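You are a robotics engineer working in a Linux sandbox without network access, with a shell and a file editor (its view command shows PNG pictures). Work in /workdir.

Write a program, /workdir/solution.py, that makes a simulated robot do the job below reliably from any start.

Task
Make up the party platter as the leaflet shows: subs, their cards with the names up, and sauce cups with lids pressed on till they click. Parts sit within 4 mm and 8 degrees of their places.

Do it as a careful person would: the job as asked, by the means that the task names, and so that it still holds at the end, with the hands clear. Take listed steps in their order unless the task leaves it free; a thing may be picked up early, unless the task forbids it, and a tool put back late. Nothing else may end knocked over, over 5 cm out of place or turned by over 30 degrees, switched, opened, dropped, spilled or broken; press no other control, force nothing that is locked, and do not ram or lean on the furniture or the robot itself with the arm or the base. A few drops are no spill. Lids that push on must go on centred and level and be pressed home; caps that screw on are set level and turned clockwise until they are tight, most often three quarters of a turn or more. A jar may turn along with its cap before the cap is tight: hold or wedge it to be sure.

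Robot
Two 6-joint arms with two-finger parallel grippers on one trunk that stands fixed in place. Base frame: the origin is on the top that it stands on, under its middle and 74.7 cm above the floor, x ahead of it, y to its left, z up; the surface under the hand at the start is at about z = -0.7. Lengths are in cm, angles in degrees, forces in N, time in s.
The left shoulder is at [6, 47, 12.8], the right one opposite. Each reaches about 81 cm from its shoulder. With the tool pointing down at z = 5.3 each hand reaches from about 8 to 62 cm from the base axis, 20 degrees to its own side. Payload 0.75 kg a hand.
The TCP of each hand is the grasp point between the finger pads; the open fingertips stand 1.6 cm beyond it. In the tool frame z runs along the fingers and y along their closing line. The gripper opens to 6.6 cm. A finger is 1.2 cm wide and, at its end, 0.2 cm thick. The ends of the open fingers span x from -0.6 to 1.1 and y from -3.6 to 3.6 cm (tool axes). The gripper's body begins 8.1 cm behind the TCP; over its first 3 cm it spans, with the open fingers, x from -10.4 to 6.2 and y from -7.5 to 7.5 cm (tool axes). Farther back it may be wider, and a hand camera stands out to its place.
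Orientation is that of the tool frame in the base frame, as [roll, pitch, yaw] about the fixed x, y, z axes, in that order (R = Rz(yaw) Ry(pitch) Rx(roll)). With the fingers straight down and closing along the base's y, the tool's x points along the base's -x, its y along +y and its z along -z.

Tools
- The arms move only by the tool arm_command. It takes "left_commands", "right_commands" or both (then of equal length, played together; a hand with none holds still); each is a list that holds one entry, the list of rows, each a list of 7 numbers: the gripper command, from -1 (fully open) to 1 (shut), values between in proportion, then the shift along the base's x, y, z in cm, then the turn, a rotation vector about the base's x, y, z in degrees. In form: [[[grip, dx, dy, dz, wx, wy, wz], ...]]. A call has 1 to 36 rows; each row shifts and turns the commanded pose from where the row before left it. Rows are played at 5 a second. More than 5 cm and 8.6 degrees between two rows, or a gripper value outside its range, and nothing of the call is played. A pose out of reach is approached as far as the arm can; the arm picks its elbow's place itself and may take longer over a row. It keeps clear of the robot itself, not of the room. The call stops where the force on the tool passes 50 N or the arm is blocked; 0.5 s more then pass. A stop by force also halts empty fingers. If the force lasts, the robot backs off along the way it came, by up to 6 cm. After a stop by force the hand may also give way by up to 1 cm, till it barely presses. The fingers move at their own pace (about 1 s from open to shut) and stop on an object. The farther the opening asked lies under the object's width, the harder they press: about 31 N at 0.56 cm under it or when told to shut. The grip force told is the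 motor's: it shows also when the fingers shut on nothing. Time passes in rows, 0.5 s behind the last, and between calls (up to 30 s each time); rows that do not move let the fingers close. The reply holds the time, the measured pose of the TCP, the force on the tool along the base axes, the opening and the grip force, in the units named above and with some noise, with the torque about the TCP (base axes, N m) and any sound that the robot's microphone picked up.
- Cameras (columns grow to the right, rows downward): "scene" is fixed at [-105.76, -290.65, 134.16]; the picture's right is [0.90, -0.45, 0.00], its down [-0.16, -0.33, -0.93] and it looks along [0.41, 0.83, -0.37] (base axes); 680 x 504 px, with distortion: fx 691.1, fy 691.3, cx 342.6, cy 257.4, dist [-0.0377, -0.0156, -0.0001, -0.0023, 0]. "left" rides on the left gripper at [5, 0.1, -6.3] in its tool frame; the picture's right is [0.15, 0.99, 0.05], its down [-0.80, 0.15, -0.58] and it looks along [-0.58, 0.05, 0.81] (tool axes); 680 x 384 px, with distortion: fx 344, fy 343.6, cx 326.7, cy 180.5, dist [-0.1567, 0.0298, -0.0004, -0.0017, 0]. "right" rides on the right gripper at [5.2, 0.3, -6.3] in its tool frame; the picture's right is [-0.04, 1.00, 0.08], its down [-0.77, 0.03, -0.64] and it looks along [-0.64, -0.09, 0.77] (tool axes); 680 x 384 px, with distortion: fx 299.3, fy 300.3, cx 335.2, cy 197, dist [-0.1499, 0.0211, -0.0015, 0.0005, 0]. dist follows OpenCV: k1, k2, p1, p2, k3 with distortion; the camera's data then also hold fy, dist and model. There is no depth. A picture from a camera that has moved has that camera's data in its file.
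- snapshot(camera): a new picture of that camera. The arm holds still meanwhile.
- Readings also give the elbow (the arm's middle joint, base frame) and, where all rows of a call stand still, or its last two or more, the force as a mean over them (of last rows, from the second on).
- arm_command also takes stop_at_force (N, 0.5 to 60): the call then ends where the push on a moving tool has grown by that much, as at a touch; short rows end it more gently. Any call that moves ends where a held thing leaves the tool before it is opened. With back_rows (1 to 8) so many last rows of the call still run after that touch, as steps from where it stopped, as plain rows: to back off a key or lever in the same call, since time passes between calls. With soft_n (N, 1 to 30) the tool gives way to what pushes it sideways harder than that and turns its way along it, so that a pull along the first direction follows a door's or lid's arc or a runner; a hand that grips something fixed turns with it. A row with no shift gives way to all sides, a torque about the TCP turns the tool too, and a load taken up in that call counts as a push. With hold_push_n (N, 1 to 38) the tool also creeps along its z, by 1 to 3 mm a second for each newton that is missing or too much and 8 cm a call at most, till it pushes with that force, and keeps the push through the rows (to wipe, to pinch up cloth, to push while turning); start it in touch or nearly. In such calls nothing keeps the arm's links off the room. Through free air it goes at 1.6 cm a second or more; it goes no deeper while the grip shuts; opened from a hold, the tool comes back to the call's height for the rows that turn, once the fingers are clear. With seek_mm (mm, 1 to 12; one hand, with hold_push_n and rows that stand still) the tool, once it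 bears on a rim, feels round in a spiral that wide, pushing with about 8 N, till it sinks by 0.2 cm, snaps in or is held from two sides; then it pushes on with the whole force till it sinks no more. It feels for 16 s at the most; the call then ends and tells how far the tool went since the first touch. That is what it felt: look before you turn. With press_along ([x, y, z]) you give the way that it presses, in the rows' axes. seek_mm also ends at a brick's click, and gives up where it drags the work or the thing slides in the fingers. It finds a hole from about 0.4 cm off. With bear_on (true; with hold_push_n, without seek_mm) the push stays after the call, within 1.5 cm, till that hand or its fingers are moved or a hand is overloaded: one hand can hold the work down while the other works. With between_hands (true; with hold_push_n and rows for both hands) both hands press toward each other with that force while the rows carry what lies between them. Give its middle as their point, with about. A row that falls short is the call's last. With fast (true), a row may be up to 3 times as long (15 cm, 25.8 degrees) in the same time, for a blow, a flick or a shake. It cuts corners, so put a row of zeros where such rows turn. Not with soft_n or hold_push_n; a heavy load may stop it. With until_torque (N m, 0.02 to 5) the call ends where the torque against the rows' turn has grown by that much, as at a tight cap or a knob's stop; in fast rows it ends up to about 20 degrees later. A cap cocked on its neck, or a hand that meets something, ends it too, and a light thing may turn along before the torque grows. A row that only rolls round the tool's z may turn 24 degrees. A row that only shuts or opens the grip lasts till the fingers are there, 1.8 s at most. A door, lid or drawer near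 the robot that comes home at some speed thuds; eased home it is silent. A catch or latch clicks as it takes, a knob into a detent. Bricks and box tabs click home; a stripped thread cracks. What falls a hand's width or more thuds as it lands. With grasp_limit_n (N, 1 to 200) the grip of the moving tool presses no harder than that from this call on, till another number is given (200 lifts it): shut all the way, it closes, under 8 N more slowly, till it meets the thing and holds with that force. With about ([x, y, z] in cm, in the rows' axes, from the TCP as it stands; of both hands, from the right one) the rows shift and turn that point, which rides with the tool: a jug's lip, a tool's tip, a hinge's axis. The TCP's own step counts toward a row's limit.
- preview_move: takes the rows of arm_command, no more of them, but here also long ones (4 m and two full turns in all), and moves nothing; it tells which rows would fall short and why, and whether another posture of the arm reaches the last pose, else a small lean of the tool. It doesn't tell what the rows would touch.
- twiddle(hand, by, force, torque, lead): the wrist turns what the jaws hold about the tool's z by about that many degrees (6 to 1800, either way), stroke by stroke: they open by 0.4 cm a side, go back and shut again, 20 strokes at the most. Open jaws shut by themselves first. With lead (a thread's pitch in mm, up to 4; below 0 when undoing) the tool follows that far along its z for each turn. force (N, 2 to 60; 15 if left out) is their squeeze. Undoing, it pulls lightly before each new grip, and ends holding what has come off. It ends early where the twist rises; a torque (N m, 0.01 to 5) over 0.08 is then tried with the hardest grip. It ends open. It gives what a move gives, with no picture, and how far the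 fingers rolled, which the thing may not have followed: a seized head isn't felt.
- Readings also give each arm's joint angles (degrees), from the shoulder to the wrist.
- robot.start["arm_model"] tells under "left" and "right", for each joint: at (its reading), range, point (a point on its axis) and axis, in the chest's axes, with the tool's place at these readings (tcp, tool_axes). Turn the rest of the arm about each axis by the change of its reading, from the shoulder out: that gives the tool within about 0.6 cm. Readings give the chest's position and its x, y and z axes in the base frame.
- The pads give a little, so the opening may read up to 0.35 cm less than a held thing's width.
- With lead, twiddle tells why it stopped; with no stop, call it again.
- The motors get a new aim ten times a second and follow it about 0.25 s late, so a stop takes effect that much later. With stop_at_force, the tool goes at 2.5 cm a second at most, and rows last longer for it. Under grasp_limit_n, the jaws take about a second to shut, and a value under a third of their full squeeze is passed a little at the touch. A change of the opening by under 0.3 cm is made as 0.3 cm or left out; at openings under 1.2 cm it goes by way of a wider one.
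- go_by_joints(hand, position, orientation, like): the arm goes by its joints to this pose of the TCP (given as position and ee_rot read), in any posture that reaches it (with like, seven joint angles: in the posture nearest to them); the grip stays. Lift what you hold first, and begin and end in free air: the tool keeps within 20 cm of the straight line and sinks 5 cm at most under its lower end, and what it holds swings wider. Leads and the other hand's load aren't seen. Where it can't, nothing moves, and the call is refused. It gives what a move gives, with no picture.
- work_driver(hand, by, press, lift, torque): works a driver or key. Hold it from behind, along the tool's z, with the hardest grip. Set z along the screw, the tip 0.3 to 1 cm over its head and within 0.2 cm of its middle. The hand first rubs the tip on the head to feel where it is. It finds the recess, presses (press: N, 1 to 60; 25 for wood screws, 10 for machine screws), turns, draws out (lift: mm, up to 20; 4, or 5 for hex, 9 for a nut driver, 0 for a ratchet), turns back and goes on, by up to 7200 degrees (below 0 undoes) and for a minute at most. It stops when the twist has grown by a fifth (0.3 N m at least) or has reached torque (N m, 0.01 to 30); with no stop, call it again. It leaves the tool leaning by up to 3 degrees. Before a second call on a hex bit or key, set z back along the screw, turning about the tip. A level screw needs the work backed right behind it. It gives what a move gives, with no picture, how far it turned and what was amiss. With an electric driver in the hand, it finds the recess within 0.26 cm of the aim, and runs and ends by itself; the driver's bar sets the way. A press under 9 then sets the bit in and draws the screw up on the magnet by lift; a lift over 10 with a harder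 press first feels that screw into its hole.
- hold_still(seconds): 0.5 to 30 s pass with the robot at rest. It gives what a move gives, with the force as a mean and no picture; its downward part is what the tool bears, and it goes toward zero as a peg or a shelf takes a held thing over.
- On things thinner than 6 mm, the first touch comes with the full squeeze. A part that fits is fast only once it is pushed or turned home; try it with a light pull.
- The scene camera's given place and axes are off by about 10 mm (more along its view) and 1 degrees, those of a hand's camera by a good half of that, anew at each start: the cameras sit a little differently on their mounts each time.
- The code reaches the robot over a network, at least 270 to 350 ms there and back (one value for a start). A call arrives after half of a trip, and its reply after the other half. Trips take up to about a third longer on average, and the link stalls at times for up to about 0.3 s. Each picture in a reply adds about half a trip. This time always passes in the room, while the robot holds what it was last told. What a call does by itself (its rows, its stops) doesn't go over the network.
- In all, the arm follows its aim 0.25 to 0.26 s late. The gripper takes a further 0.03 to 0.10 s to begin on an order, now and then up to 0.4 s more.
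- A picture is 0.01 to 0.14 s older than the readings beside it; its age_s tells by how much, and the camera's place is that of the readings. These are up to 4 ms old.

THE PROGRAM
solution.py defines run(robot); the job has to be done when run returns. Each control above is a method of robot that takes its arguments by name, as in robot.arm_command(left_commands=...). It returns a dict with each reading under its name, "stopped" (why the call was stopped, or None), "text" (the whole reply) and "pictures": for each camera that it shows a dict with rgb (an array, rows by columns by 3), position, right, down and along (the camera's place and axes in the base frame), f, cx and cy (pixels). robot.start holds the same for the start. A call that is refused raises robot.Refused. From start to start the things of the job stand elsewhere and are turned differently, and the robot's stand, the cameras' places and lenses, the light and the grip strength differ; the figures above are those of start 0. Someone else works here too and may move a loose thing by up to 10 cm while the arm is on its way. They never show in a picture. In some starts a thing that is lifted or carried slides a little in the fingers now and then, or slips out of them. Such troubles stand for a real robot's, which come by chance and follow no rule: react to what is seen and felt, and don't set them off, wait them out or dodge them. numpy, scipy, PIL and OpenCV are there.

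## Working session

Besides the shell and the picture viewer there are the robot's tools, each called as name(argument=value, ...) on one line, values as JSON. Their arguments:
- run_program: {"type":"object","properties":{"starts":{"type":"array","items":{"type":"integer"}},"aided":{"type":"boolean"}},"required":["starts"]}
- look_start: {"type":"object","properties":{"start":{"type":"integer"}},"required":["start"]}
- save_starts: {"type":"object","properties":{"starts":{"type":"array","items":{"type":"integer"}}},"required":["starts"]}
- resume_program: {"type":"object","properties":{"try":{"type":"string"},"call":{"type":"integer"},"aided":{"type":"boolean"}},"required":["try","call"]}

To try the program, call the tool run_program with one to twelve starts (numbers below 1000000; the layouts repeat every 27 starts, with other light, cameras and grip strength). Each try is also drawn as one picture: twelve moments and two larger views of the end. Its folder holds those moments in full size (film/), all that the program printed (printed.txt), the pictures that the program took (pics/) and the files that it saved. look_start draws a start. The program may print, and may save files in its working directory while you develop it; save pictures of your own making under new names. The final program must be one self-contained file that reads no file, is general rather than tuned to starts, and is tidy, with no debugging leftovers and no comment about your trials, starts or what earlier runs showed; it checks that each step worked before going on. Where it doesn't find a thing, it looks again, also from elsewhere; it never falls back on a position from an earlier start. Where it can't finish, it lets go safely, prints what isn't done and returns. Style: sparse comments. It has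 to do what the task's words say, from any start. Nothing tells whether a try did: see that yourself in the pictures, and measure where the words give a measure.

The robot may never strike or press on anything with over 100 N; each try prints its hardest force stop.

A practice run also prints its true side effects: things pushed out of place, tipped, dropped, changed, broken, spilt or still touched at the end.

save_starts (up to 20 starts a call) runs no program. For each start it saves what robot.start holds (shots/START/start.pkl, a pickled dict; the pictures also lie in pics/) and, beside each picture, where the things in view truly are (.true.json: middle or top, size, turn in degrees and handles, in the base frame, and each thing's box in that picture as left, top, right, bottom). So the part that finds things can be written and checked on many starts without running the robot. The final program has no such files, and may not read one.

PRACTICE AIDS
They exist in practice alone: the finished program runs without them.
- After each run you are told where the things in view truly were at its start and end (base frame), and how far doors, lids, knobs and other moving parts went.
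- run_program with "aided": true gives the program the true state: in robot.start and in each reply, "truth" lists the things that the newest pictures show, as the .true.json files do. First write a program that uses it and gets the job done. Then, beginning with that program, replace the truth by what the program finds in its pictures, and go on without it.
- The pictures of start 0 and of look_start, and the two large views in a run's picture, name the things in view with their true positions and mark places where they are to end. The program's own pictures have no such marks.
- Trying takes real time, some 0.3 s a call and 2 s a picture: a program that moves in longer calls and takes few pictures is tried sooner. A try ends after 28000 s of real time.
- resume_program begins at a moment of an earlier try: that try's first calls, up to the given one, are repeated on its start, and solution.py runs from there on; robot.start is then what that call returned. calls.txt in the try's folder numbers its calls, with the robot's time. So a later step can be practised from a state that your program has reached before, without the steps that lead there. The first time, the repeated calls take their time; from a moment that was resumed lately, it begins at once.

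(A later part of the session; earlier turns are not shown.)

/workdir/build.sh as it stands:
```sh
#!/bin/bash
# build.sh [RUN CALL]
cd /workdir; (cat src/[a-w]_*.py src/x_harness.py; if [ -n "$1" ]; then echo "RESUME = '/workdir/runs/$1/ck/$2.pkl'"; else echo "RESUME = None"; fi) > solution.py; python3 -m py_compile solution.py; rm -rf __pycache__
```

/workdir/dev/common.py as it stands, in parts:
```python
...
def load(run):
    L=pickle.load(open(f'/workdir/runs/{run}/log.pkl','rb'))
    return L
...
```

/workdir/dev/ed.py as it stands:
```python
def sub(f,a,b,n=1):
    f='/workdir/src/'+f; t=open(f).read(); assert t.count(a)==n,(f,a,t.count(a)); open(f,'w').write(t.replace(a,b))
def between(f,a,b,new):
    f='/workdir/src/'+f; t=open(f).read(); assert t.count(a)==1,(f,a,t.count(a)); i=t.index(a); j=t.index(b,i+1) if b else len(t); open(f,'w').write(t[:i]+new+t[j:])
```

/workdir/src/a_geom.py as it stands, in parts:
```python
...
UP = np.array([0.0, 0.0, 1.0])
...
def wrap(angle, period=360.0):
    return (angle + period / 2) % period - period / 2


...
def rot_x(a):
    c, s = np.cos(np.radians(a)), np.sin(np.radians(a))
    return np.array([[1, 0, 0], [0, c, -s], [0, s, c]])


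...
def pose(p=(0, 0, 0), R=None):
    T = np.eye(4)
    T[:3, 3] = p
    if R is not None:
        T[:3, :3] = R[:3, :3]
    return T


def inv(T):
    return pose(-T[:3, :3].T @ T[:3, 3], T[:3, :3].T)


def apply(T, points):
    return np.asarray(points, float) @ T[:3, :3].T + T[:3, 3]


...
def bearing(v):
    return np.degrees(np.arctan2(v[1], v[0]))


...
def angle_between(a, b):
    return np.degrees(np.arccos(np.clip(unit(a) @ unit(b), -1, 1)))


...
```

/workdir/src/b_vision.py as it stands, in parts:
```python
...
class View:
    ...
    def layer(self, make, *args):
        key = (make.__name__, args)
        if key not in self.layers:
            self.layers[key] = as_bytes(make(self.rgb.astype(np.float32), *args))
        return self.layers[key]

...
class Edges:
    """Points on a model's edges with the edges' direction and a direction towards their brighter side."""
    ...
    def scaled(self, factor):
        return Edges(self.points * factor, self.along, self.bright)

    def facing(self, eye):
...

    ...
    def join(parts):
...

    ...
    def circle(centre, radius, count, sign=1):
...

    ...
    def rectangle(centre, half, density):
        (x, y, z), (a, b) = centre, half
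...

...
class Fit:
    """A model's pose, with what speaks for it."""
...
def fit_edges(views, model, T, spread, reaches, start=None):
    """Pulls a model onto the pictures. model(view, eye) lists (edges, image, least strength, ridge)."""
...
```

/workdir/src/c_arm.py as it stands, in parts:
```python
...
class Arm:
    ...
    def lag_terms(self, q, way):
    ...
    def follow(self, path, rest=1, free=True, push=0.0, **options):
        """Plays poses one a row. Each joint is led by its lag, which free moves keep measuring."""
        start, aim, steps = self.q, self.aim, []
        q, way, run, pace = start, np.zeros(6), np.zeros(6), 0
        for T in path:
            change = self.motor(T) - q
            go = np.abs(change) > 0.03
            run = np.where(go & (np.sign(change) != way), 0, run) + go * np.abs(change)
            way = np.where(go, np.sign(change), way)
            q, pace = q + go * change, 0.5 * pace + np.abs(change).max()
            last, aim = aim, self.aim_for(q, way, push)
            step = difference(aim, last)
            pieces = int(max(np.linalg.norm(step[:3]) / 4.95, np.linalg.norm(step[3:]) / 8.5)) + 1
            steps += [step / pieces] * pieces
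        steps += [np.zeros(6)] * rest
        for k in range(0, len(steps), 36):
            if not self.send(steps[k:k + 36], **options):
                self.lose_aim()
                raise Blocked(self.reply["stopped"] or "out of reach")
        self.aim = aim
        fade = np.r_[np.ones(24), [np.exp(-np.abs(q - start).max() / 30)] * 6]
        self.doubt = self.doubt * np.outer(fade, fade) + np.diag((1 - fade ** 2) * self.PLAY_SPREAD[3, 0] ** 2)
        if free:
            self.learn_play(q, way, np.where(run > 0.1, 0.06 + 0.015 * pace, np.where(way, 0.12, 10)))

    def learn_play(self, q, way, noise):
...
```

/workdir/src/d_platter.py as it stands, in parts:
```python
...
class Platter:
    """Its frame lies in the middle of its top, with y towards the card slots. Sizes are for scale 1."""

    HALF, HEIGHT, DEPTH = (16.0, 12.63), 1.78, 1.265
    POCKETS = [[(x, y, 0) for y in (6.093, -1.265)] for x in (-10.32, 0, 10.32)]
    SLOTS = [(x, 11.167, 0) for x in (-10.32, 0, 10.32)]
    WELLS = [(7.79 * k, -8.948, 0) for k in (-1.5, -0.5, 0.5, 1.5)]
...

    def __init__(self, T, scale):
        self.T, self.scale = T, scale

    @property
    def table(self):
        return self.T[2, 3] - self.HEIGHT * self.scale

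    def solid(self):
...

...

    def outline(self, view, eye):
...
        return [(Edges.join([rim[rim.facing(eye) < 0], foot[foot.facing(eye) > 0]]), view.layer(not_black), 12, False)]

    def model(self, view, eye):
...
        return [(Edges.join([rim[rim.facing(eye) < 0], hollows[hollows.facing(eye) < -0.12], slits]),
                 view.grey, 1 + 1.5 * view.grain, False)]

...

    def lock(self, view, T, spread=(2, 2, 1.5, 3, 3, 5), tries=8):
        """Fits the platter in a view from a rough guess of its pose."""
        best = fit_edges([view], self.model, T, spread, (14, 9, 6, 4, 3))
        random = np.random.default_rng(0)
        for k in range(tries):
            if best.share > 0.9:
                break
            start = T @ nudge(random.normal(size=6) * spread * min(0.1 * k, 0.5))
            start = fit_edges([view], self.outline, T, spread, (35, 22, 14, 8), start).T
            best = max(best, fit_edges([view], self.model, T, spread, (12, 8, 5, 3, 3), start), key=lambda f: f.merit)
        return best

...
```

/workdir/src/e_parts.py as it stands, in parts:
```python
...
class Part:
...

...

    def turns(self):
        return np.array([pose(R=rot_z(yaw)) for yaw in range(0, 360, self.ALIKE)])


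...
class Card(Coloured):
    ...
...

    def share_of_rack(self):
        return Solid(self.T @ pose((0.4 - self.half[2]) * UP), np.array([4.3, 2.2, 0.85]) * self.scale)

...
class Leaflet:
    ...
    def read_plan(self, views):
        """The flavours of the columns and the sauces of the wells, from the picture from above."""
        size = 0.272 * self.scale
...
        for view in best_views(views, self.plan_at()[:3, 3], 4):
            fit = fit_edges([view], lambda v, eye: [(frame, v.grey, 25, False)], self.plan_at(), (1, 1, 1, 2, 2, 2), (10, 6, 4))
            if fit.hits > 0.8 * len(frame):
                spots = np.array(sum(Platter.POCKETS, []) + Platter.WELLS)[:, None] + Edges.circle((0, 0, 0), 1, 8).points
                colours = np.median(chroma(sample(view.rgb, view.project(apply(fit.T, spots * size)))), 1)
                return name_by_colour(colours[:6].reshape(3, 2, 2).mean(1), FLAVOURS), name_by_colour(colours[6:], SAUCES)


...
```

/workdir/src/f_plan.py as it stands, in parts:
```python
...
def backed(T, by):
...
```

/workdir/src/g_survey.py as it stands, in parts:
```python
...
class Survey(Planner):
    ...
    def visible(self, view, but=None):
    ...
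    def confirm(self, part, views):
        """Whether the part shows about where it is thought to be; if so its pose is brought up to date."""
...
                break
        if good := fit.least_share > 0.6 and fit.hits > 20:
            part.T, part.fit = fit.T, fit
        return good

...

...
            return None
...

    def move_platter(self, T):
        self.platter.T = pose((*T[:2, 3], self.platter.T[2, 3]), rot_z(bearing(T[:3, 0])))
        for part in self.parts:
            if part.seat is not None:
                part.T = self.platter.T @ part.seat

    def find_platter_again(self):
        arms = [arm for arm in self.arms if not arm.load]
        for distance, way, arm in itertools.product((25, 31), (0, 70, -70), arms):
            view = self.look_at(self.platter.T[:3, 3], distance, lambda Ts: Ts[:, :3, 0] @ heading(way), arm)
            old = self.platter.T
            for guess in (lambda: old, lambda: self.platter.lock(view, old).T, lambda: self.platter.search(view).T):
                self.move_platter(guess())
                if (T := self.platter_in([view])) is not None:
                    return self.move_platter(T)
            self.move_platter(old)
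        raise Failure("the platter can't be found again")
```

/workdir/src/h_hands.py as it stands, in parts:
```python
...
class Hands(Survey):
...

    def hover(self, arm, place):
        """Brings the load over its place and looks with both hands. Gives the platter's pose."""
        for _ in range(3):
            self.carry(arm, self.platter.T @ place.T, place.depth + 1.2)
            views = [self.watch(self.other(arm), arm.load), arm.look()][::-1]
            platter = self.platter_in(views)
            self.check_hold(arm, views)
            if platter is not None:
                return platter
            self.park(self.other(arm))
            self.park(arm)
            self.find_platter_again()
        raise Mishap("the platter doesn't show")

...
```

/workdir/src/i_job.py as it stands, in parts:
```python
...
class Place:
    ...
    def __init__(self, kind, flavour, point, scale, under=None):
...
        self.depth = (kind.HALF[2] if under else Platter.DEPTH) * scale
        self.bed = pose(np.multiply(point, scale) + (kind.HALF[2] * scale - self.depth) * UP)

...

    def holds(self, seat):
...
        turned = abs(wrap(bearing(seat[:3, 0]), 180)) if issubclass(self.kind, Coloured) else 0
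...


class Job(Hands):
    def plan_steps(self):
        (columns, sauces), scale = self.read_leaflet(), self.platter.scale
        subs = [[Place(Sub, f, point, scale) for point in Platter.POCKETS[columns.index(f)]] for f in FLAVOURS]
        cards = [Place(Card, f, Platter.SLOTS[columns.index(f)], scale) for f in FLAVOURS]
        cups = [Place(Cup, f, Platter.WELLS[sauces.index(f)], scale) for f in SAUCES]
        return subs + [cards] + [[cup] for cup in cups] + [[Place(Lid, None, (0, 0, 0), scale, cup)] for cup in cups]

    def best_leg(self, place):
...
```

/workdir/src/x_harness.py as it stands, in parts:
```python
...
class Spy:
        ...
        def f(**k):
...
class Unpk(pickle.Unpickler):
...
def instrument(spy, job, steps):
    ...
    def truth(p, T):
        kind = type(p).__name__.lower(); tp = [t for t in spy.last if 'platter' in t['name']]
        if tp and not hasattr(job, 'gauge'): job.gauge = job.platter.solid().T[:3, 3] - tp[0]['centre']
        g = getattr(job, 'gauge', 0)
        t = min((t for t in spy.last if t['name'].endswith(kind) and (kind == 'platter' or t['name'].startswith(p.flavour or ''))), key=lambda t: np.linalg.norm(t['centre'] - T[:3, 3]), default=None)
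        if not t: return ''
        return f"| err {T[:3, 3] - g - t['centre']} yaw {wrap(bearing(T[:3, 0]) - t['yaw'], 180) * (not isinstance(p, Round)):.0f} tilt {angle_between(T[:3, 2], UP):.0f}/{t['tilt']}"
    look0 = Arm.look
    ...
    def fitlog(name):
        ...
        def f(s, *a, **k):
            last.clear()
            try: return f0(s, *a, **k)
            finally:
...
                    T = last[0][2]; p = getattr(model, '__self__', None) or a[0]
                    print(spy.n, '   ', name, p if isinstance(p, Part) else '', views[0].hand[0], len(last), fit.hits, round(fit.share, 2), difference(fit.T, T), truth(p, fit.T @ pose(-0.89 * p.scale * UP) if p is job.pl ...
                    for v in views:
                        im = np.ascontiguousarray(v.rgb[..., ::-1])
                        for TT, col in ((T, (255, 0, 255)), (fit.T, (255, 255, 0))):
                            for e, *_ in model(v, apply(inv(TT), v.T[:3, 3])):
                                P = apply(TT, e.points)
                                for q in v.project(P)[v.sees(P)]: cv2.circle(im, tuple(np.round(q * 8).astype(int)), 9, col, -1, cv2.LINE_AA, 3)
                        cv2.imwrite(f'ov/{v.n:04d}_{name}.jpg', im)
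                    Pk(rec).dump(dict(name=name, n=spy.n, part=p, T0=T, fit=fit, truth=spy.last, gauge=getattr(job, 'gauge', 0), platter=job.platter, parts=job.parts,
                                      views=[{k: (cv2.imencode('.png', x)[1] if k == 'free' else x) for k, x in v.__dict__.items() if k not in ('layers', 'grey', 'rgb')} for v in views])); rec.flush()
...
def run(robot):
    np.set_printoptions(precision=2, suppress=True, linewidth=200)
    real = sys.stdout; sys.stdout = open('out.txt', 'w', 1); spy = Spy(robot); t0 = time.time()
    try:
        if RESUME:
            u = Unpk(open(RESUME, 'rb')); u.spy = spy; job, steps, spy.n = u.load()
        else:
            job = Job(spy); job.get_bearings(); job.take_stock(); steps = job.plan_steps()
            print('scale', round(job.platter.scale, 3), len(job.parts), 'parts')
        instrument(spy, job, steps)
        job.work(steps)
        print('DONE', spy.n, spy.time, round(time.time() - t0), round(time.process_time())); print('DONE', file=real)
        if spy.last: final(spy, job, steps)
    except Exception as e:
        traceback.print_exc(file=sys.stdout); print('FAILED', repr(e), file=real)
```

View /tmp/m.png

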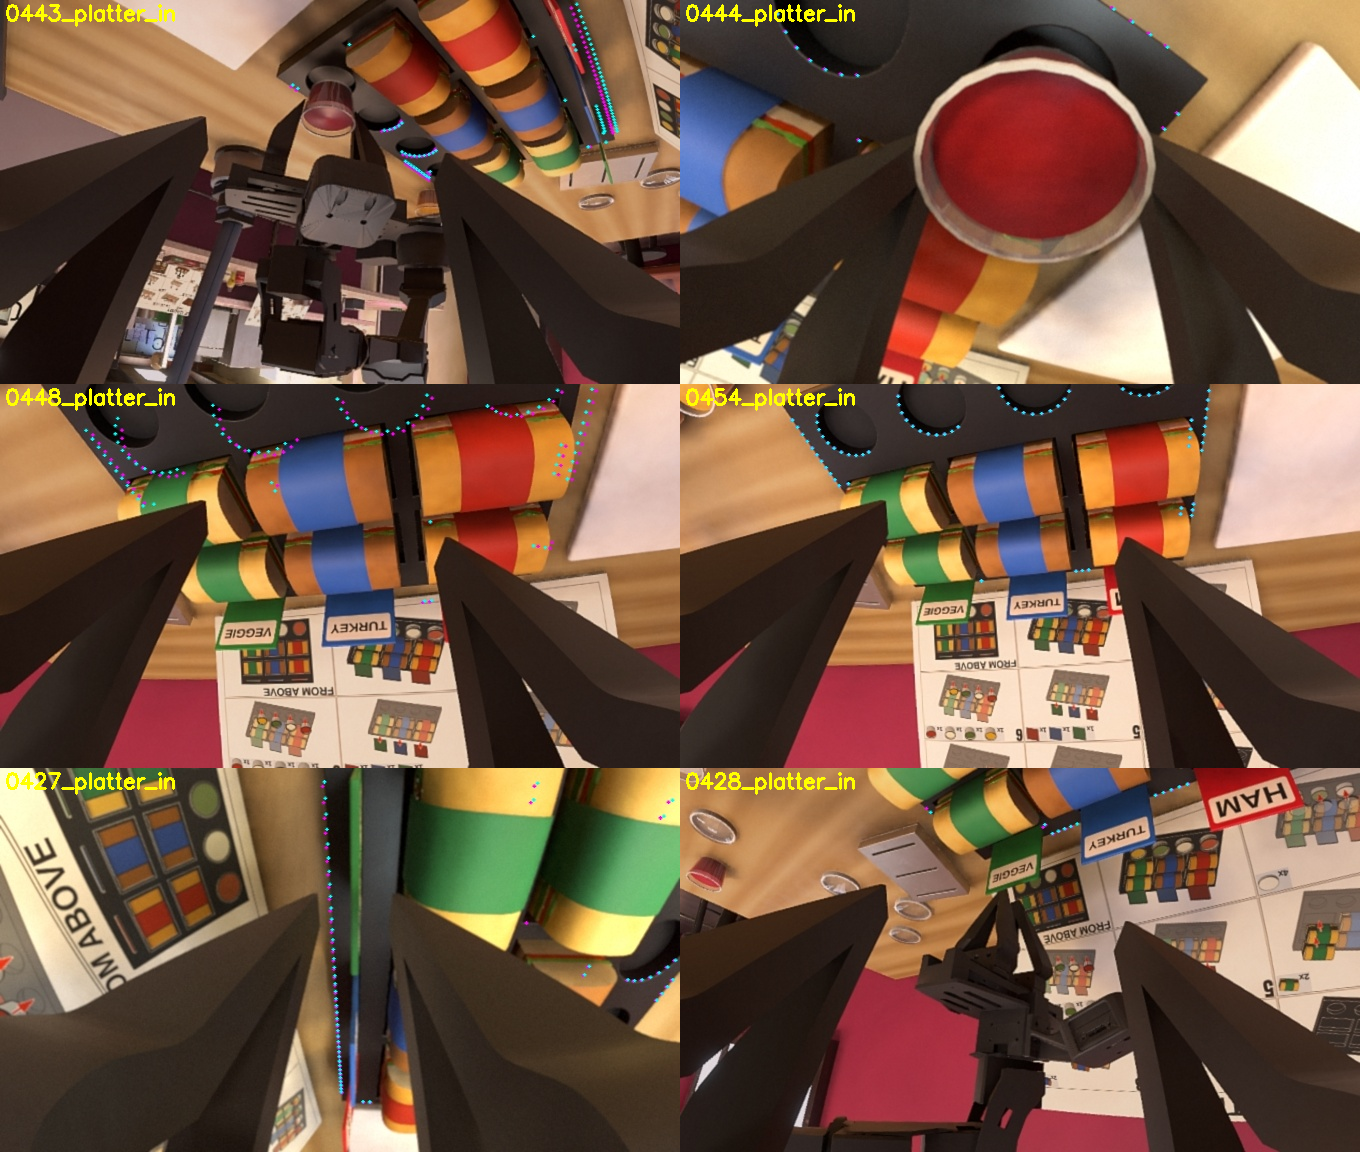

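```bash
cd /workdir/dev && cat > /tmp/e.py <<'EOF'
from ed import *
sub('d_platter.py','''    RIM = Edges.rectangle((0, 0, 0), HALF, 2.5)
    FOOT = Edges.rectangle((0, 0, -HEIGHT), HALF, 2.5)
    HOLLOWS = Edges.join([Edges.rectangle(c, (4.584, 3.005), 2.5) for c in sum(POCKETS, [])]
                         + [Edges.circle(c, 2.577, 24) for c in WELLS])
    SLITS = Edges.join([Edges.rectangle(c, (3.25, 0.172), 2.5) for c in SLOTS])
''','''    RIM = Edges.rectangle((0, 0, 0), HALF, 10)
    FOOT = Edges.rectangle((0, 0, -HEIGHT), HALF, 10)
    HOLLOWS = Edges.join([Edges.rectangle(c, (4.584, 3.005), 10) for c in sum(POCKETS, [])]
                         + [Edges.circle(c, 2.577, 96) for c in WELLS])
    SLITS = Edges.join([Edges.rectangle(c, (3.25, 0.172), 7) for c in SLOTS])
''')
between('d_platter.py','    def outline(self, view, eye):','    def lock(','''    def thinned(self, edges, eye):
        """The edges at this scale, with fewer points the farther they are."""
        edges = edges.scaled(self.scale)
        every = np.clip(np.linalg.norm(edges.points - eye, axis=1) // 7, 1, 4)
        return edges[np.arange(len(edges)) % every == 0]

    def outline(self, view, eye):
        rim, foot = self.thinned(self.RIM, eye), self.thinned(self.FOOT, eye)
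        return [(Edges.join([rim[rim.facing(eye) < 0], foot[foot.facing(eye) > 0]]), view.layer(not_black), 12, False)]

    def model(self, view, eye):
        rim, hollows, slits = (self.thinned(e, eye) for e in (self.RIM, self.HOLLOWS, self.SLITS))
        return [(Edges.join([rim[rim.facing(eye) < 0], hollows[hollows.facing(eye) < -0.12], slits]),
                 view.grey, 1 + 1.5 * view.grain, False)]

    def with_foot(self, view, eye):
        foot = self.thinned(self.FOOT, eye)
        return self.model(view, eye) + [(foot[foot.facing(eye) > 0], view.grey, 6, False)]

''')
sub('e_parts.py','frame = Platter.RIM[::3].scaled(size)','frame = Platter.RIM[::12].scaled(size)')
between('g_survey.py','    def platter_in(','    def move_platter(','''    def platter_in(self, views):
        """The platter's pose as the first view has it, if it shows where expected. Ties the other views to that."""
        platter, clear, play = self.platter, [self.visible(view) for view in views], (0.7, 0.7, 0.1, 0.3, 0.3, 1.5)
        starts = [fit_edges(clear, model, platter.T, play, (24, 16, 10)).T for model in (platter.outline, platter.with_foot)]
        T = max((fit_edges(clear, platter.with_foot, platter.T, play, (8, 6, 5), start) for start in [platter.T] + starts),
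                key=lambda fit: fit.merit).T
        fits = [fit_edges([view], platter.with_foot, T, (0.1, 0.1, 0.05, 0.2, 0.2, 0.3), (6, 4, 3)) for view in clear]
        if sum(fit.hits - 0.55 * fit.tried for fit in fits) < 8:
            return None
        poses = [fit.T if fit.share > 0.6 else T for fit in fits]
        for view, seen in zip(views[1:], poses[1:]):
            view.T = poses[0] @ inv(seen) @ view.T
        return poses[0]

''')
sub('g_survey.py','self.platter_in(view, 70)','self.platter_in([view])')
between('h_hands.py','    def align(','    def hover(','')
sub('h_hands.py','self.align(*views)','self.platter_in(views)',2)
sub('i_job.py','self.align(*views)','self.platter_in(views)')
between('g_survey.py','        fit = fit_edges([self.visible(view, part) for view in views], part.model','        if good :=','''        fit, views = Fit(part.T), [self.visible(view, part) for view in views]
        for T, reaches in itertools.product(part.sways(), ((22, 14, 9, 6, 5), (9, 6, 5))):
            fit = max(fit, fit_edges(views, part.model, T, part.PLAY, reaches), key=lambda f: f.merit)
            if fit.least_share > 0.85:
                break
''')
sub('e_parts.py','''    def turns(self):
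''','''    def sways(self):
        return [self.T]

    def turns(self):
''')
sub('e_parts.py','''    def share_of_rack(self):
''','''    def sways(self):
        return [backed(backed(self.T, self.half[2]) @ pose(R=rot_x(lean)), -self.half[2]) for lean in (0, 4, -4)]

    def share_of_rack(self):
''')
between('i_job.py','    def holds(','class Job(','''    def holds(self, seat):
        foot = (self.depth / 2 - self.kind.HALF[2] * self.scale) * UP
        off = apply(seat, foot) - apply(self.T, foot)
        turned = abs(wrap(bearing(seat[:3, 0]), 180)) if issubclass(self.kind, Coloured) else 0
        return np.hypot(*off[:2]) < 0.3 and abs(off[2]) < 0.35 and max(turned, angle_between(seat[:3, 2], UP)) < 7


''')
sub('i_job.py','self.kind, self.flavour, self.under, self.part = kind, flavour, under, None','self.kind, self.flavour, self.scale, self.under, self.part = kind, flavour, scale, under, None')
# harness: platter_in logs each view's own fit
sub('x_harness.py','''                if last:
                    views, model, _, fit = max(last, key=lambda l: l[3].merit); T''','''                for views, model, _, fit in (last[-len(a[0]):] if name == 'platter_in' else [max(last, key=lambda l: l[3].merit)] if last else []):
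                    T''')
EOF
python3 - < /tmp/e.py && cd .. && ./build.sh 023_start0 428
```

```text
(no output)
```

resume_program(try="023_start0", call=428, aided=true)

```text
start 0: the program ran to its end; ended at 870 s after 27 calls; force stops 0; side effects: the hand isn't clear of pp marinara; picture: runs/024_start0/film.png
truly, at the start (base frame, cm): party platter middle [35.4, -4.3, 0.1], turned -88.0 degrees; ham sub middle [12.6, -1.2, 1.8], turned 5.0 degrees; ham sub middle [44.1, 43.9, 2.3], turned -166.0 degrees; ham card middle [41.7, -28.9, 3.6], turned -102.0 degrees; turkey sub middle [31.3, 20.2, 3.0], turned 2.0 degrees; turkey sub middle [41.3, 20.1, 3.0], turned 88.0 degrees; turkey card middle [51.0, -30.9, 3.6], turned -102.0 degrees; veggie sub middle [43.7, 31.0, 3.0], turned 176.0 degrees; veggie sub middle [24.3, 34.8, 3.0], turned 32.0 degrees; veggie card middle [46.3, -29.9, 3.6], turned -102.0 degrees; marinara sauce cup middle [28.2, -60.7, 1.0], turned -17.0 degrees; garlic sauce cup middle [19.7, -35.0, 1.0], turned -59.0 degrees; pesto sauce cup middle [17.9, -9.0, 1.0], turned -93.0 degrees; sauce lid middle [25.4, -48.9, -0.2], turned -170.0 degrees; sauce lid middle [59.9, -48.9, -0.2], turned 13.0 degrees; sauce lid middle [43.5, -44.8, -0.2], turned -66.0 degrees
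truly, at the end (base frame, cm): party platter middle [35.5, -4.6, 0.1], turned -89.0 degrees; ham sub middle [41.3, 6.0, 2.2], turned -88.0 degrees; ham sub middle [33.9, 5.7, 2.2], turned 92.0 degrees; ham card middle [46.7, 6.0, 3.6], turned 91.0 degrees; turkey sub middle [41.6, -4.6, 2.2], turned 91.0 degrees; turkey sub middle [34.2, -4.6, 2.2], turned 92.0 degrees; turkey card middle [46.6, -4.3, 3.6], turned 91.0 degrees; veggie sub middle [41.7, -14.7, 2.2], turned 90.0 degrees; veggie sub middle [34.5, -15.1, 2.2], turned -89.0 degrees; veggie card middle [47.2, -14.7, 3.6], turned -89.0 degrees; marinara sauce cup middle [26.2, 6.6, 1.5], turned 29.0 degrees; garlic sauce cup middle [19.7, -35.0, 1.0], turned -59.0 degrees; pesto sauce cup middle [17.9, -9.0, 1.0], turned -93.0 degrees; sauce lid middle [25.4, -48.9, -0.2], turned -170.0 degrees; sauce lid middle [59.9, -48.9, -0.2], turned 13.0 degrees; sauce lid middle [43.5, -44.8, -0.2], turned -66.0 degrees
FAILED AttributeError("'Place' object has no attribute 'scale'")
```

```bash
cd /workdir/dev && python3 - <<'EOF'
from ed import *
sub('x_harness.py','''job, steps, spy.n = u.load()
''','''job, steps, spy.n = u.load()
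            for p in sum(steps, []): p.scale = job.platter.scale
''')
EOF
cd .. && ./build.sh 023_start0 428
```

```text
(no output)
```

resume_program(try="023_start0", call=428, aided=true)

```text
start 0: the program ran to its end; ended at 1290 s after 231 calls; force stops 0; side effects: none; picture: runs/025_start0/film.png
truly, at the start (base frame, cm): party platter middle [35.4, -4.3, 0.1], turned -88.0 degrees; ham sub middle [12.6, -1.2, 1.8], turned 5.0 degrees; ham sub middle [44.1, 43.9, 2.3], turned -166.0 degrees; ham card middle [41.7, -28.9, 3.6], turned -102.0 degrees; turkey sub middle [31.3, 20.2, 3.0], turned 2.0 degrees; turkey sub middle [41.3, 20.1, 3.0], turned 88.0 degrees; turkey card middle [51.0, -30.9, 3.6], turned -102.0 degrees; veggie sub middle [43.7, 31.0, 3.0], turned 176.0 degrees; veggie sub middle [24.3, 34.8, 3.0], turned 32.0 degrees; veggie card middle [46.3, -29.9, 3.6], turned -102.0 degrees; marinara sauce cup middle [28.2, -60.7, 1.0], turned -17.0 degrees; garlic sauce cup middle [19.7, -35.0, 1.0], turned -59.0 degrees; pesto sauce cup middle [17.9, -9.0, 1.0], turned -93.0 degrees; sauce lid middle [25.4, -48.9, -0.2], turned -170.0 degrees; sauce lid middle [59.9, -48.9, -0.2], turned 13.0 degrees; sauce lid middle [43.5, -44.8, -0.2], turned -66.0 degrees
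truly, at the end (base frame, cm): party platter middle [35.5, -4.6, 0.1], turned -89.0 degrees; ham sub middle [41.3, 6.0, 2.2], turned -88.0 degrees; ham sub middle [33.9, 5.7, 2.2], turned 92.0 degrees; ham card middle [46.7, 6.0, 3.6], turned 91.0 degrees; turkey sub middle [41.6, -4.6, 2.2], turned 91.0 degrees; turkey sub middle [34.1, -4.6, 2.2], turned 92.0 degrees; turkey card middle [46.6, -4.3, 3.6], turned 91.0 degrees; veggie sub middle [41.7, -14.7, 2.2], turned 90.0 degrees; veggie sub middle [34.5, -15.1, 2.2], turned -89.0 degrees; veggie card middle [47.2, -14.7, 3.6], turned -89.0 degrees; marinara sauce cup middle [26.4, 6.7, 1.5], turned 28.0 degrees; garlic sauce cup middle [26.4, -1.1, 1.5], turned -56.0 degrees; pesto sauce cup middle [26.7, -8.9, 1.5], turned -105.0 degrees; honey mustard sauce cup middle [26.9, -16.4, 1.5], turned 178.0 degrees; sauce lid middle [26.4, 6.7, 3.1], turned -123.0 degrees; sauce lid middle [26.9, -16.4, 3.1], turned 90.0 degrees
DONE
```

```bash
cd /workdir && cut -c1-170 runs/025_start0/out.txt | tail -130
```

```text
428 make_leg == marinara cup right cost 0.9 last True at [ 28.84 -60.51   0.91] lean 0 t 0
431     confirm marinara cup r 1 48 1.0 [ 0.02  0.03 -0.   -0.02 -0.04  0.  ] | err [ 0.59 -0.09 -0.01] yaw 0 tilt 0/0
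433     confirm marinara cup r 1 137 0.95 [-0.02 -0.02 -0.01 -0.27  0.13 -0.  ] | err [ 0.57 -0.11 -0.02] yaw 0 tilt 1/0
436       move 5 [ 0.03 -0.04  0.05 -0.07  0.14 -0.22] F [1. 0. 2.] 
444     platter_in  r 7 51 0.96 [-0.02  0.    0.01  0.18  0.14 -0.21] | err [-0.04 -0.11  0.01] yaw 1 tilt 0/0
444     platter_in  l 7 48 0.84 [ 0.03  0.01 -0.    0.25  0.15 -0.05] | err [ 0.  -0.1 -0. ] yaw 1 tilt 0/0
444     check_hold marinara cup r 1 91 0.88 [ 0.07  0.02 -0.07  0.59 -1.84  0.  ] | err [-0.03 -0.05 -0.03] yaw 0 tilt 2/0
449       move 4 [-0.06 -0.15 -0.57 -0.23  0.1   0.06] F [2. 4. 0.] 
450       move 1 [ 0.04  0.05  0.09  0.28 -0.22 -0.23] F [-2. -6.  0.] 
450 release w 4.98
452       move OFF 4 [-0.08 -0.15 -0.72 -0.32  0.14  0.07] F [-2. -5. -2.] 
454     platter_in  r 7 83 0.94 [-0.02  0.07  0.01  0.1   0.05 -0.04] | err [-0.04 -0.05  0.01] yaw 1 tilt 0/0
454     platter_in  l 7 48 0.8 [ 0.02  0.02  0.    0.3  -0.01  0.02] | err [-0.   -0.09  0.  ] yaw 1 tilt 0/0
454     confirm marinara cup r 1 117 0.95 [-0.01 -0.06 -0.04  0.01 -0.29  0.  ] | err [-0.05 -0.1  -0.02] yaw 0 tilt 0/0
454 make_leg == garlic cup right cost 0.5 last True at [ 20.02 -34.76   0.98] lean 0 t 865.5
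457     confirm garlic cup r 1 48 1.0 [ 0.01  0.    0.02 -0.24  0.1   0.  ] | err [ 0.26 -0.07  0.09] yaw 0 tilt 0/0
459     confirm garlic cup r 1 118 0.98 [-0.01  0.   -0.01 -0.32  0.32  0.  ] | err [ 0.25 -0.07  0.08] yaw 0 tilt 0/0
464       move 6 [ 0.06  0.09  0.    0.14 -0.09 -0.06] F [0. 0. 2.] 
471     platter_in  r 7 61 0.88 [ 0.01  0.04  0.02 -0.01  0.09 -0.04] | err [-0.03 -0.01  0.02] yaw 1 tilt 0/0
471     platter_in  l 7 11 0.55 [0.02 0.05 0.03 0.07 0.09 0.05] | err [-0.02  0.    0.03] yaw 1 tilt 0/0
471     check_hold garlic cup r 1 53 0.57 [ 0.01  0.01 -0.09 -0.6   0.22 -0.  ] | err [-0.02 -0.07 -0.11] yaw 0 tilt 1/0
476       move 4 [ 0.05  0.02  0.13  0.3  -0.04 -0.1 ] F [-1.  0.  1.] 
477       move 4 [-0.   -0.06  0.01  0.23  0.   -0.09] F [1. 1. 1.] 
477 release w 4.94
481     platter_in  r 7 60 0.87 [ 0.02  0.03  0.03  0.03  0.11 -0.02] | err [-0.03 -0.02  0.03] yaw 1 tilt 0/0
481     platter_in  l 7 25 0.74 [0.02 0.04 0.02 0.1  0.09 0.06] | err [-0.02 -0.01  0.02] yaw 1 tilt 0/0
481     confirm garlic cup r 1 105 0.91 [ 0.04  0.03 -0.05  0.41 -0.25 -0.  ] | err [ 0.04 -0.01 -0.03] yaw 0 tilt 0/0
481 make_leg == pesto cup right cost 0.5 last True at [18.04 -8.85  0.98] lean 1 t 918.9
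484     confirm pesto cup r 1 48 1.0 [ 0.01  0.02  0.04  0.    0.06 -0.  ] | err [ 0.08 -0.15  0.11] yaw -0 tilt 1/0
486     confirm pesto cup r 1 137 0.95 [-0.    0.01 -0.02  0.4  -0.19  0.  ] | err [ 0.07 -0.14  0.09] yaw -0 tilt 0/0
490       move 6 [-0.08  0.1   0.15  0.21  0.15  0.28] F [0. 0. 2.] 
496     platter_in  r 7 60 0.78 [ 0.02  0.01 -0.   -0.11  0.06  0.04] | err [-0.   -0.01 -0.  ] yaw 1 tilt 0/0
496     platter_in  l 7 23 0.72 [ 0.02  0.01 -0.01 -0.14  0.01  0.04] | err [-0.   -0.01 -0.01] yaw 1 tilt 0/0
496     check_hold pesto cup r 1 95 0.9 [-0.01  0.03  0.02  1.34 -0.77 -0.  ] | err [ 0.1  -0.07 -0.  ] yaw -0 tilt 1/1
500       move 4 [ 0.02  0.03  0.17  0.07  0.01 -0.03] F [0. 0. 2.] 
501       move 4 [ 0.02  0.04  0.08  0.05  0.02 -0.03] F [0. 0. 1.] 
501 release w 5.05
505     platter_in  r 7 54 0.77 [ 0.01  0.03 -0.   -0.11  0.01 -0.01] | err [-0.02  0.01 -0.  ] yaw 1 tilt 0/0
505     platter_in  l 7 28 0.76 [ 0.01  0.02 -0.02 -0.15 -0.04  0.03] | err [-0.01 -0.   -0.02] yaw 1 tilt 0/0
505     confirm pesto cup r 1 130 1.0 [ 0.06  0.01 -0.04  0.16 -0.23 -0.  ] | err [ 0.02 -0.08 -0.02] yaw -0 tilt 0/0
505 make_leg == honey mustard cup right cost 0.4 last True at [ 19.09 -26.48   0.99] lean 0 t 966.1
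508     confirm honey mustard cup r 1 48 1.0 [-0.02  0.02  0.05 -0.05 -0.03  0.  ] | err [ 0.2  -0.07  0.13] yaw -0 tilt 0/0
510     confirm honey mustard cup r 1 140 0.97 [ 0.   -0.01 -0.04 -0.25  0.    0.  ] | err [ 0.2  -0.08  0.08] yaw -0 tilt 0/0
513       move 6 [ 0.01  0.04  0.05  0.09 -0.15  0.15] F [-0.  0.  2.] 
520     platter_in  r 7 82 1.0 [ 0.02  0.    0.04 -0.02  0.21  0.04] | err [-0.    0.02  0.04] yaw 1 tilt 0/0
520     platter_in  l 7 22 1.0 [ 0.02 -0.    0.05  0.01  0.21  0.13] | err [-0.01  0.01  0.05] yaw 1 tilt 0/0
520     check_hold honey mustard cup r 1 89 0.79 [-0.01  0.04  0.04  1.04 -0.19  0.  ] | err [ 0.11 -0.04  0.02] yaw -0 tilt 1/0
524       move 4 [ 0.06  0.18  0.02 -0.04  0.03  0.03] F [0. 0. 1.] 
525       move 3 [ 0.    0.09  0.   -0.11  0.08  0.03] F [-0.  0.  1.] 
525 release w 5.02
529     platter_in  r 7 76 1.0 [ 0.01 -0.    0.02 -0.02  0.19  0.04] | err [-0.01  0.01  0.02] yaw 1 tilt 0/0
529     platter_in  l 7 23 1.0 [ 0.01 -0.01  0.04 -0.01  0.2   0.16] | err [-0.01  0.01  0.04] yaw 1 tilt 0/0
529     confirm honey mustard cup r 1 138 0.98 [ 0.06  0.02 -0.01 -0.01 -0.18  0.  ] | err [ 0.08 -0.01  0.01] yaw -0 tilt 0/0
529 make_leg == lid of the marinara cup right cost 1.3 last True at [ 25.92 -48.67  -0.36] lean 9 t 1012.6
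532     confirm sauce lid r 1 96 1.0 [-0.01  0.05  0.04  0.07  0.03 -0.  ] | err [ 0.44 -0.02 -0.04] yaw -0 tilt 0/0
534     confirm sauce lid r 2 129 0.81 [ 0.    0.    0.03  0.45 -0.22  0.  ] | err [ 0.44 -0.02 -0.01] yaw -0 tilt 0/0
537       move 3 [ 0.06  0.05  0.14 -0.06  0.09  0.24] F [0. 1. 2.] 
544     platter_in  r 7 32 0.63 [ 0.07 -0.07  0.03  0.14  0.17  0.12] | err [ 0.06 -0.06  0.03] yaw 1 tilt 0/0
544     platter_in  l 7 49 0.88 [ 0.05 -0.11  0.02  0.07  0.2   0.03] | err [ 0.03 -0.09  0.02] yaw 1 tilt 0/0
544     check_hold sauce lid r 9 65 0.75 [-0.    0.02  0.08  1.3  -0.48  0.  ] | err [-0.09 -0.05  0.13] yaw -0 tilt 1/0
549       move 2 [-0.03  0.    0.01 -0.01  0.04  0.13] F [1. 0. 2.] 
550       move 2 [-0.03 -0.02  0.03 -0.09  0.08  0.03] F [0. 0. 2.] 
550 release w 5.85
555       move 2 [ 0.02 -0.1  -0.05 -0.07  0.06  0.14] F [-1.  2.  2.] 
556       move 1 [ 0.04  0.03  0.01  0.24 -0.01 -0.11] F [-1. -4.  5.] 5
557    None  snap 
557       move 1 [ 0.05  0.01 -0.06  0.11 -0.07  0.02] F [-1. -3.  9.] 10
558 make_leg == lid of the garlic cup right cost 0.8 last True at [ 43.86 -44.42  -0.41] lean 0 t 1073.8
561     confirm sauce lid r 1 94 0.98 [0.04 0.06 0.03 0.02 0.11 0.  ] | err [-16.07   4.23  -0.09] yaw -0 tilt 0/0
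564     confirm sauce lid r 2 129 0.81 [ 0.01 -0.    0.02 -0.09 -0.08 -0.  ] | err [-16.06   4.22  -0.07] yaw -0 tilt 0/0
569       move 4 [-0.01  0.03  0.07 -0.12  0.04 -0.4 ] F [-0. -1.  1.] 
576     platter_in  r 7 48 0.84 [-0.02 -0.07  0.01  0.1   0.11 -0.05] | err [-0.03 -0.06  0.01] yaw 1 tilt 0/0
576     platter_in  l 7 13 0.72 [ 0.   -0.06  0.01  0.14  0.11  0.09] | err [-0.01 -0.04  0.01] yaw 1 tilt 0/0
576     check_hold sauce lid r 1 89 0.89 [-0.01  0.01  0.03  0.57 -0.82  0.  ] | err [ 0.08 -7.83  1.92] yaw -0 tilt 1/0
579       move 3 [-0.01  0.04  0.05 -0.01  0.   -0.04] F [0. 0. 2.] 
580       move 2 [-0.01 -0.    0.02 -0.28  0.12  0.15] F [-1. -1.  2.] 
580 release w 5.97
588       move 2 [ 0.07  0.06  0.01  0.08 -0.07  0.02] F [-0.  1.  1.] 
589       move 1 [ 0.09  0.08  0.1   0.23 -0.14 -0.09] F [2. 3. 6.] 5
590    None  snap 
590       move 1 [ 0.01  0.01 -0.02  0.05 -0.04 -0.05] F [1. 0. 6.] 10
591 make_leg == lid of the pesto cup right cost 0.8 last True at [ 54.29 -39.2   -0.45] lean 0 t 1138.8
594     confirm sauce lid r 1 94 0.98 [ 0.02 -0.08  0.04  0.07  0.01  0.  ] | err [-5.66  9.3  -0.12] yaw -0 tilt 0/0
596     confirm sauce lid r 1 145 0.91 [ 0.    0.01 -0.    0.06 -0.61 -0.  ] | err [-5.66  9.31 -0.12] yaw -0 tilt 1/0
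599       move 3 [ 0.02  0.08  0.07  0.06 -0.37  0.07] F [0. 0. 2.] 
606     platter_in  r 7 53 0.79 [ 0.05 -0.02  0.06  0.17  0.1  -0.08] | err [ 0.03 -0.01  0.06] yaw 1 tilt 0/0
606     platter_in  l 7 17 0.71 [0.04 0.   0.06 0.17 0.17 0.13] | err [0.03 0.02 0.06] yaw 1 tilt 0/0
606     check_hold sauce lid r 1 82 0.83 [-0.04 -0.02  0.06  0.43 -0.81  0.  ] | err [  0.3  -15.44   1.91] yaw 0 tilt 1/0
609       move 2 [ 0.02 -0.02  0.06 -0.07 -0.05  0.05] F [ 0. -0.  2.] 
610       move 2 [-0.01 -0.04  0.03 -0.03  0.01 -0.02] F [-0.  0.  2.] 
610 release w 5.89
616       move 2 [ 0.02 -0.04  0.04 -0.03  0.32 -0.24] F [0. 0. 3.] 
617       move 1 [ 0.   -0.05  0.06 -0.11 -0.06 -0.19] F [ 0. -0.  7.] 5
618    None  snap 
618       move 1 [-0.02 -0.02 -0.06  0.12  0.13 -0.01] F [-1. -3. 11.] 10
619 make_leg == lid of the honey mustard cup right cost 0.9 last True at [ 60.31 -48.36  -0.49] lean 0 t 1196.6
622     confirm sauce lid r 1 91 0.95 [ 0.03 -0.06  0.01  0.06 -0.11 -0.  ] | err [ 0.37  0.17 -0.19] yaw -0 tilt 0/0
624     confirm sauce lid r 1 140 0.88 [-0.   -0.    0.03 -0.41 -0.54 -0.  ] | err [ 0.37  0.17 -0.16] yaw -0 tilt 1/0
629       move 4 [ 0.21  0.07  0.01  0.23 -0.23 -0.1 ] F [-0. -0.  2.] 
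635     platter_in  r 7 77 0.99 [ 0.01  0.03  0.07 -0.09  0.23  0.02] | err [-0.01  0.04  0.07] yaw 1 tilt 0/0
635     platter_in  l 7 17 0.77 [-0.02  0.01  0.07 -0.04  0.18  0.08] | err [-0.04  0.02  0.07] yaw 1 tilt 0/0
635     check_hold sauce lid r 1 85 0.86 [ 0.    0.01  0.07  0.38 -0.66  0.  ] | err [ 0.12 -0.03  0.13] yaw -0 tilt 1/0
640       move 3 [ 0.01 -0.1   0.03 -0.07 -0.14  0.04] F [ 0. -0.  2.] 
641       move 2 [ 0.09  0.07  0.09  0.3  -0.29 -0.01] F [-0. -0.  2.] 
641 release w 5.97
646       move 2 [-0.01 -0.07  0.07 -0.14 -0.01  0.05] F [-0. -0.  2.] 
647       move 1 [-0.02 -0.08 -0.06 -0.18  0.02  0.05] F [-0. -1.  6.] 5
648       move 1 [-0.01 -0.07 -0.07 -0.12 -0.02  0.05] F [-1. -2.  6.] 10
649       move 1 [-0.01 -0.06 -0.09 -0.13 -0.01  0.05] F [-1. -2.  7.] 15
650    None  snap 
650       move 1 [-0.03 -0.08 -0.15 -0.1  -0.04  0.06] F [1. 0. 9.] 21
DONE 653 1270.4 437 7
FINAL sub2 sub2 sub1 sub1 sub1 sub2 card2/t5 card1 card4/t5 cup2 cup3 cup3 cup1 lid2 lid76 lid78 lid1
```

View /workdir/runs/025_start0/film.png

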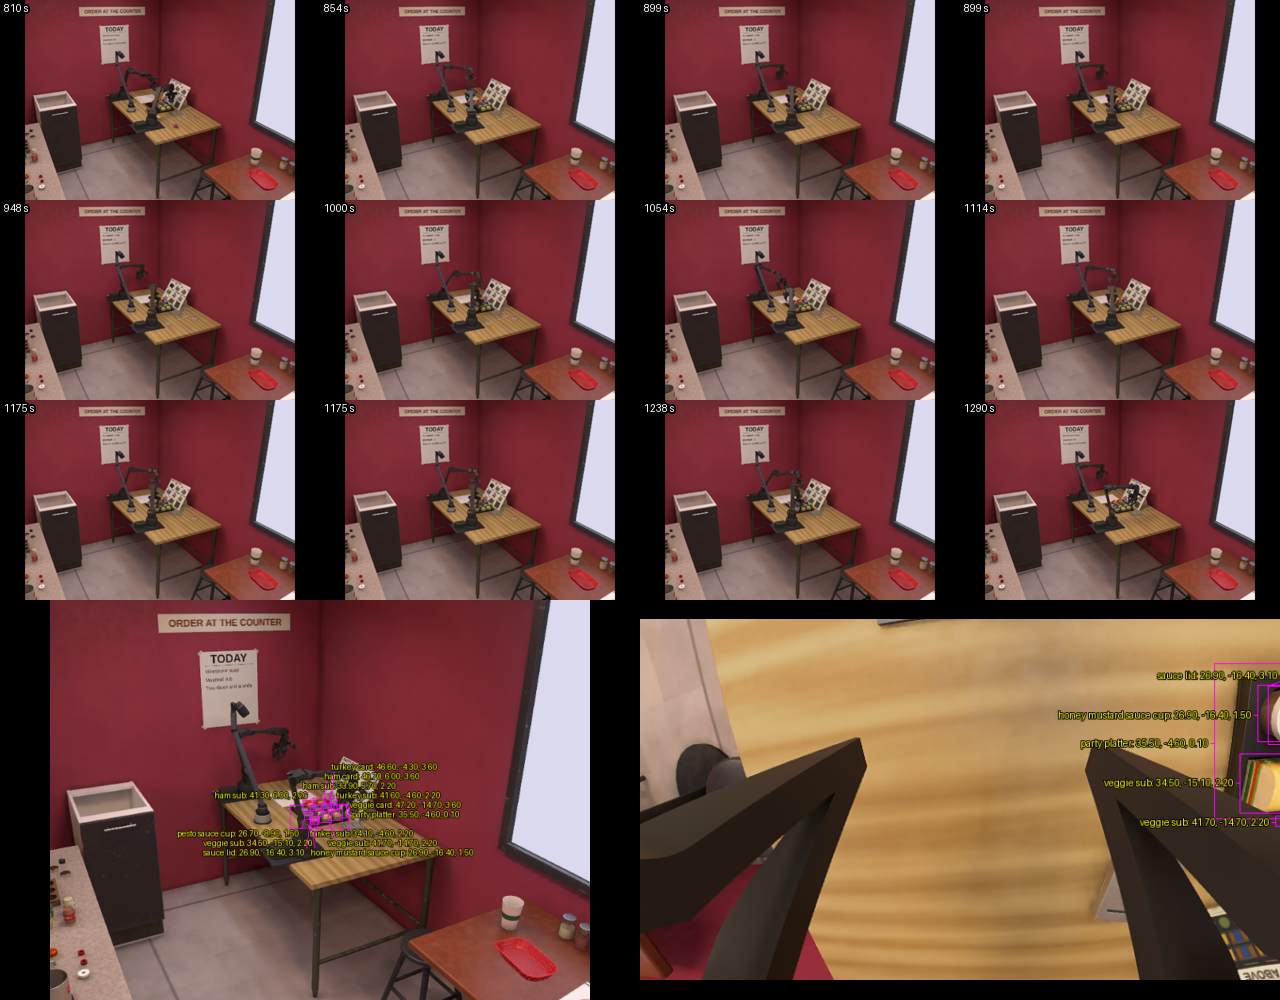

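```bash
cd /workdir && grep -E "^(44[0-9]|45[0-2]) " runs/025_start0/log.txt | sed -E 's/left_position.*right_position/R/; s/right_wrist_torque[^|]*\|//; s/right_//g' | cut -c1-260
```

```text
440 arm_command {'commands': (1, 1.0)} None time_s: 844.6 | R: [26.22, 6.39, 5.5] | ee_rot: [-179.0, -2.7, -161.4] | ft_force: [4.2, 13.1, -1.3] | mean force: [4.88, 13.52, -0.24] |  gripper_width: 4.98 | grip_force: 4.5 | joint angles: [68.8, 54.8, 0.0, 34.7,
441 arm_command {'commands': (3, 1.0)} None time_s: 846.0 | R: [26.69, 5.99, 5.51] | ee_rot: [-179.1, -2.4, -162.0] | ft_force: [5.2, 13.0, -1.3] | mean force: [4.82, 12.8, -0.71] |  gripper_width: 4.98 | grip_force: 4.6 | joint angles: [68.2, 53.6, 0.0, 37.0,
442 arm_command {'left_commands': (23, -0.91)} None time_s: 851.5 | R: [26.69, 5.99, 5.51] | ee_rot: [-179.1, -2.4, -162.0] | ft_force: [5.4, 12.2, -1.2] | mean force: [4.75, 12.75, -1.01] |  gripper_width: 4.98 | grip_force: 5.0 | joint angles: [68.2, 53.6, 0
443 snapshot {'camera': 'left'} None taken
444 snapshot {'camera': 'right'} None taken
445 arm_command {'commands': (4, 1.0)} None time_s: 854.2 | R: [26.72, 6.16, 4.87] | ee_rot: [-179.5, -4.1, -162.0] | ft_force: [-4.0, -10.3, -1.1] |  gripper_width: 4.98 | grip_force: 5.0 | joint angles: [67.7, 55.5, 0.0, 34.7, 2.8, 92.9, 49.7] | right joints
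446 arm_command {'commands': (3, 1.0)} None time_s: 855.6 | R: [26.59, 6.17, 4.7] | ee_rot: [-179.3, -4.7, -162.1] | ft_force: [-4.7, -11.3, -1.8] | mean force: [-3.52, -8.21, -0.81] |  gripper_width: 4.98 | grip_force: 5.0 | joint angles: [67.7, 56.2, 0.0, 33
447 arm_command {'commands': (3, 1.0)} None time_s: 857.0 | R: [26.63, 6.11, 4.62] | ee_rot: [-179.5, -4.3, -161.8] | ft_force: [3.9, 9.2, -1.7] | mean force: [4.64, 11.38, -1.32] |  gripper_width: 4.98 | grip_force: 5.0 | joint angles: [67.7, 55.4, 0.0, 35.3,
448 arm_command {'commands': (3, 1.0)} None time_s: 858.5 | R: [26.69, 6.13, 4.83] | ee_rot: [-179.4, -4.3, -161.8] | ft_force: [-4.0, -8.9, -0.5] | mean force: [-3.35, -9.05, -0.84] |  gripper_width: 4.98 | grip_force: 4.8 | joint angles: [67.7, 55.7, 0.0, 34
449 arm_command {'commands': (6, 1.0)} None time_s: 860.5 | R: [26.62, 5.99, 3.31] | ee_rot: [-179.2, -4.5, -162.1] | ft_force: [1.7, 4.5, 0.2] | mean force: [2.03, 4.46, 0.33] |  gripper_width: 4.98 | grip_force: 4.8 | joint angles: [67.7, 55.7, 0.0, 37.4, 2.
450 arm_command {'commands': (3, 1.0)} None time_s: 862.0 | R: [26.71, 6.19, 3.33] | ee_rot: [-179.6, -4.0, -162.3] | ft_force: [-3.4, -7.5, -0.9] | mean force: [-1.75, -5.76, 0.08] |  gripper_width: 4.98 | grip_force: 4.4 | joint angles: [67.7, 55.7, 0.0, 37.
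451 arm_command {'commands': (1, -0.87)} None time_s: 863.6 | R: [26.75, 6.12, 3.41] | ee_rot: [-179.4, -4.0, -162.3] | ft_force: [-1.3, -1.3, -0.2] | mean force: [-2.19, -6.03, -0.39] |  gripper_width: 6.16 | grip_force: 0.0 | joint angles: [67.7, 55.7, 0.0, 
452 arm_command {'commands': (5, -0.87)} None time_s: 865.5 | R: [26.78, 5.96, 5.69] | ee_rot: [-179.1, -4.2, -162.2] | ft_force: [-1.5, -5.0, -1.6] |  gripper_width: 6.16 | grip_force: 0.1 | joint angles: [67.6, 55.5, 0.0, 33.2, 2.7, 94.8, 49.9] | right joint
```

```bash
cd /workdir/dev && python3 - <<'EOF'
from ed import *
sub('c_arm.py','''            self.learn_play(q, way, np.where(run > 0.1, 0.06 + 0.015 * pace, np.where(way, 0.12, 10)))
''','''            direct, went = np.abs(q - start - way * run) < 0.1, self.q - start
            real = np.where(direct, np.sign(went) * (np.abs(went) > 0.08), way)
            q = q + np.sum((self.lag_terms(q, real) - self.lag_terms(q, way)) * self.play, 0)
            self.learn_play(q, real, np.where((real != 0) & (direct | (run > 0.5)), 0.06 + 0.015 * pace, 0.4))
''')
sub('x_harness.py','''            for p in sum(steps, []): p.scale = job.platter.scale
''','')
sub('x_harness.py',"        if not t: return ''\n","        if not t or np.linalg.norm(t['centre'] - T[:3, 3]) > 4 and kind == 'lid': return ''\n")
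EOF
cat > /workdir/dev/sum.sh <<'EOF'
#!/bin/bash
# sum.sh PREFIX : notable lines of each try
cd /workdir/runs
for d in $(ls -d $1* | sort -V); do echo "## $d"; grep -E "^scale|Trying|find_|look_round|hand_over|!!|OFF|FINAL|DONE|Error|Failure|Not done" $d/out.txt | cut -c1-${2:-150} | head -${3:-14}; done
EOF
chmod +x /workdir/dev/sum.sh; cd /workdir; ./build.sh
```

```text
(no output)
```

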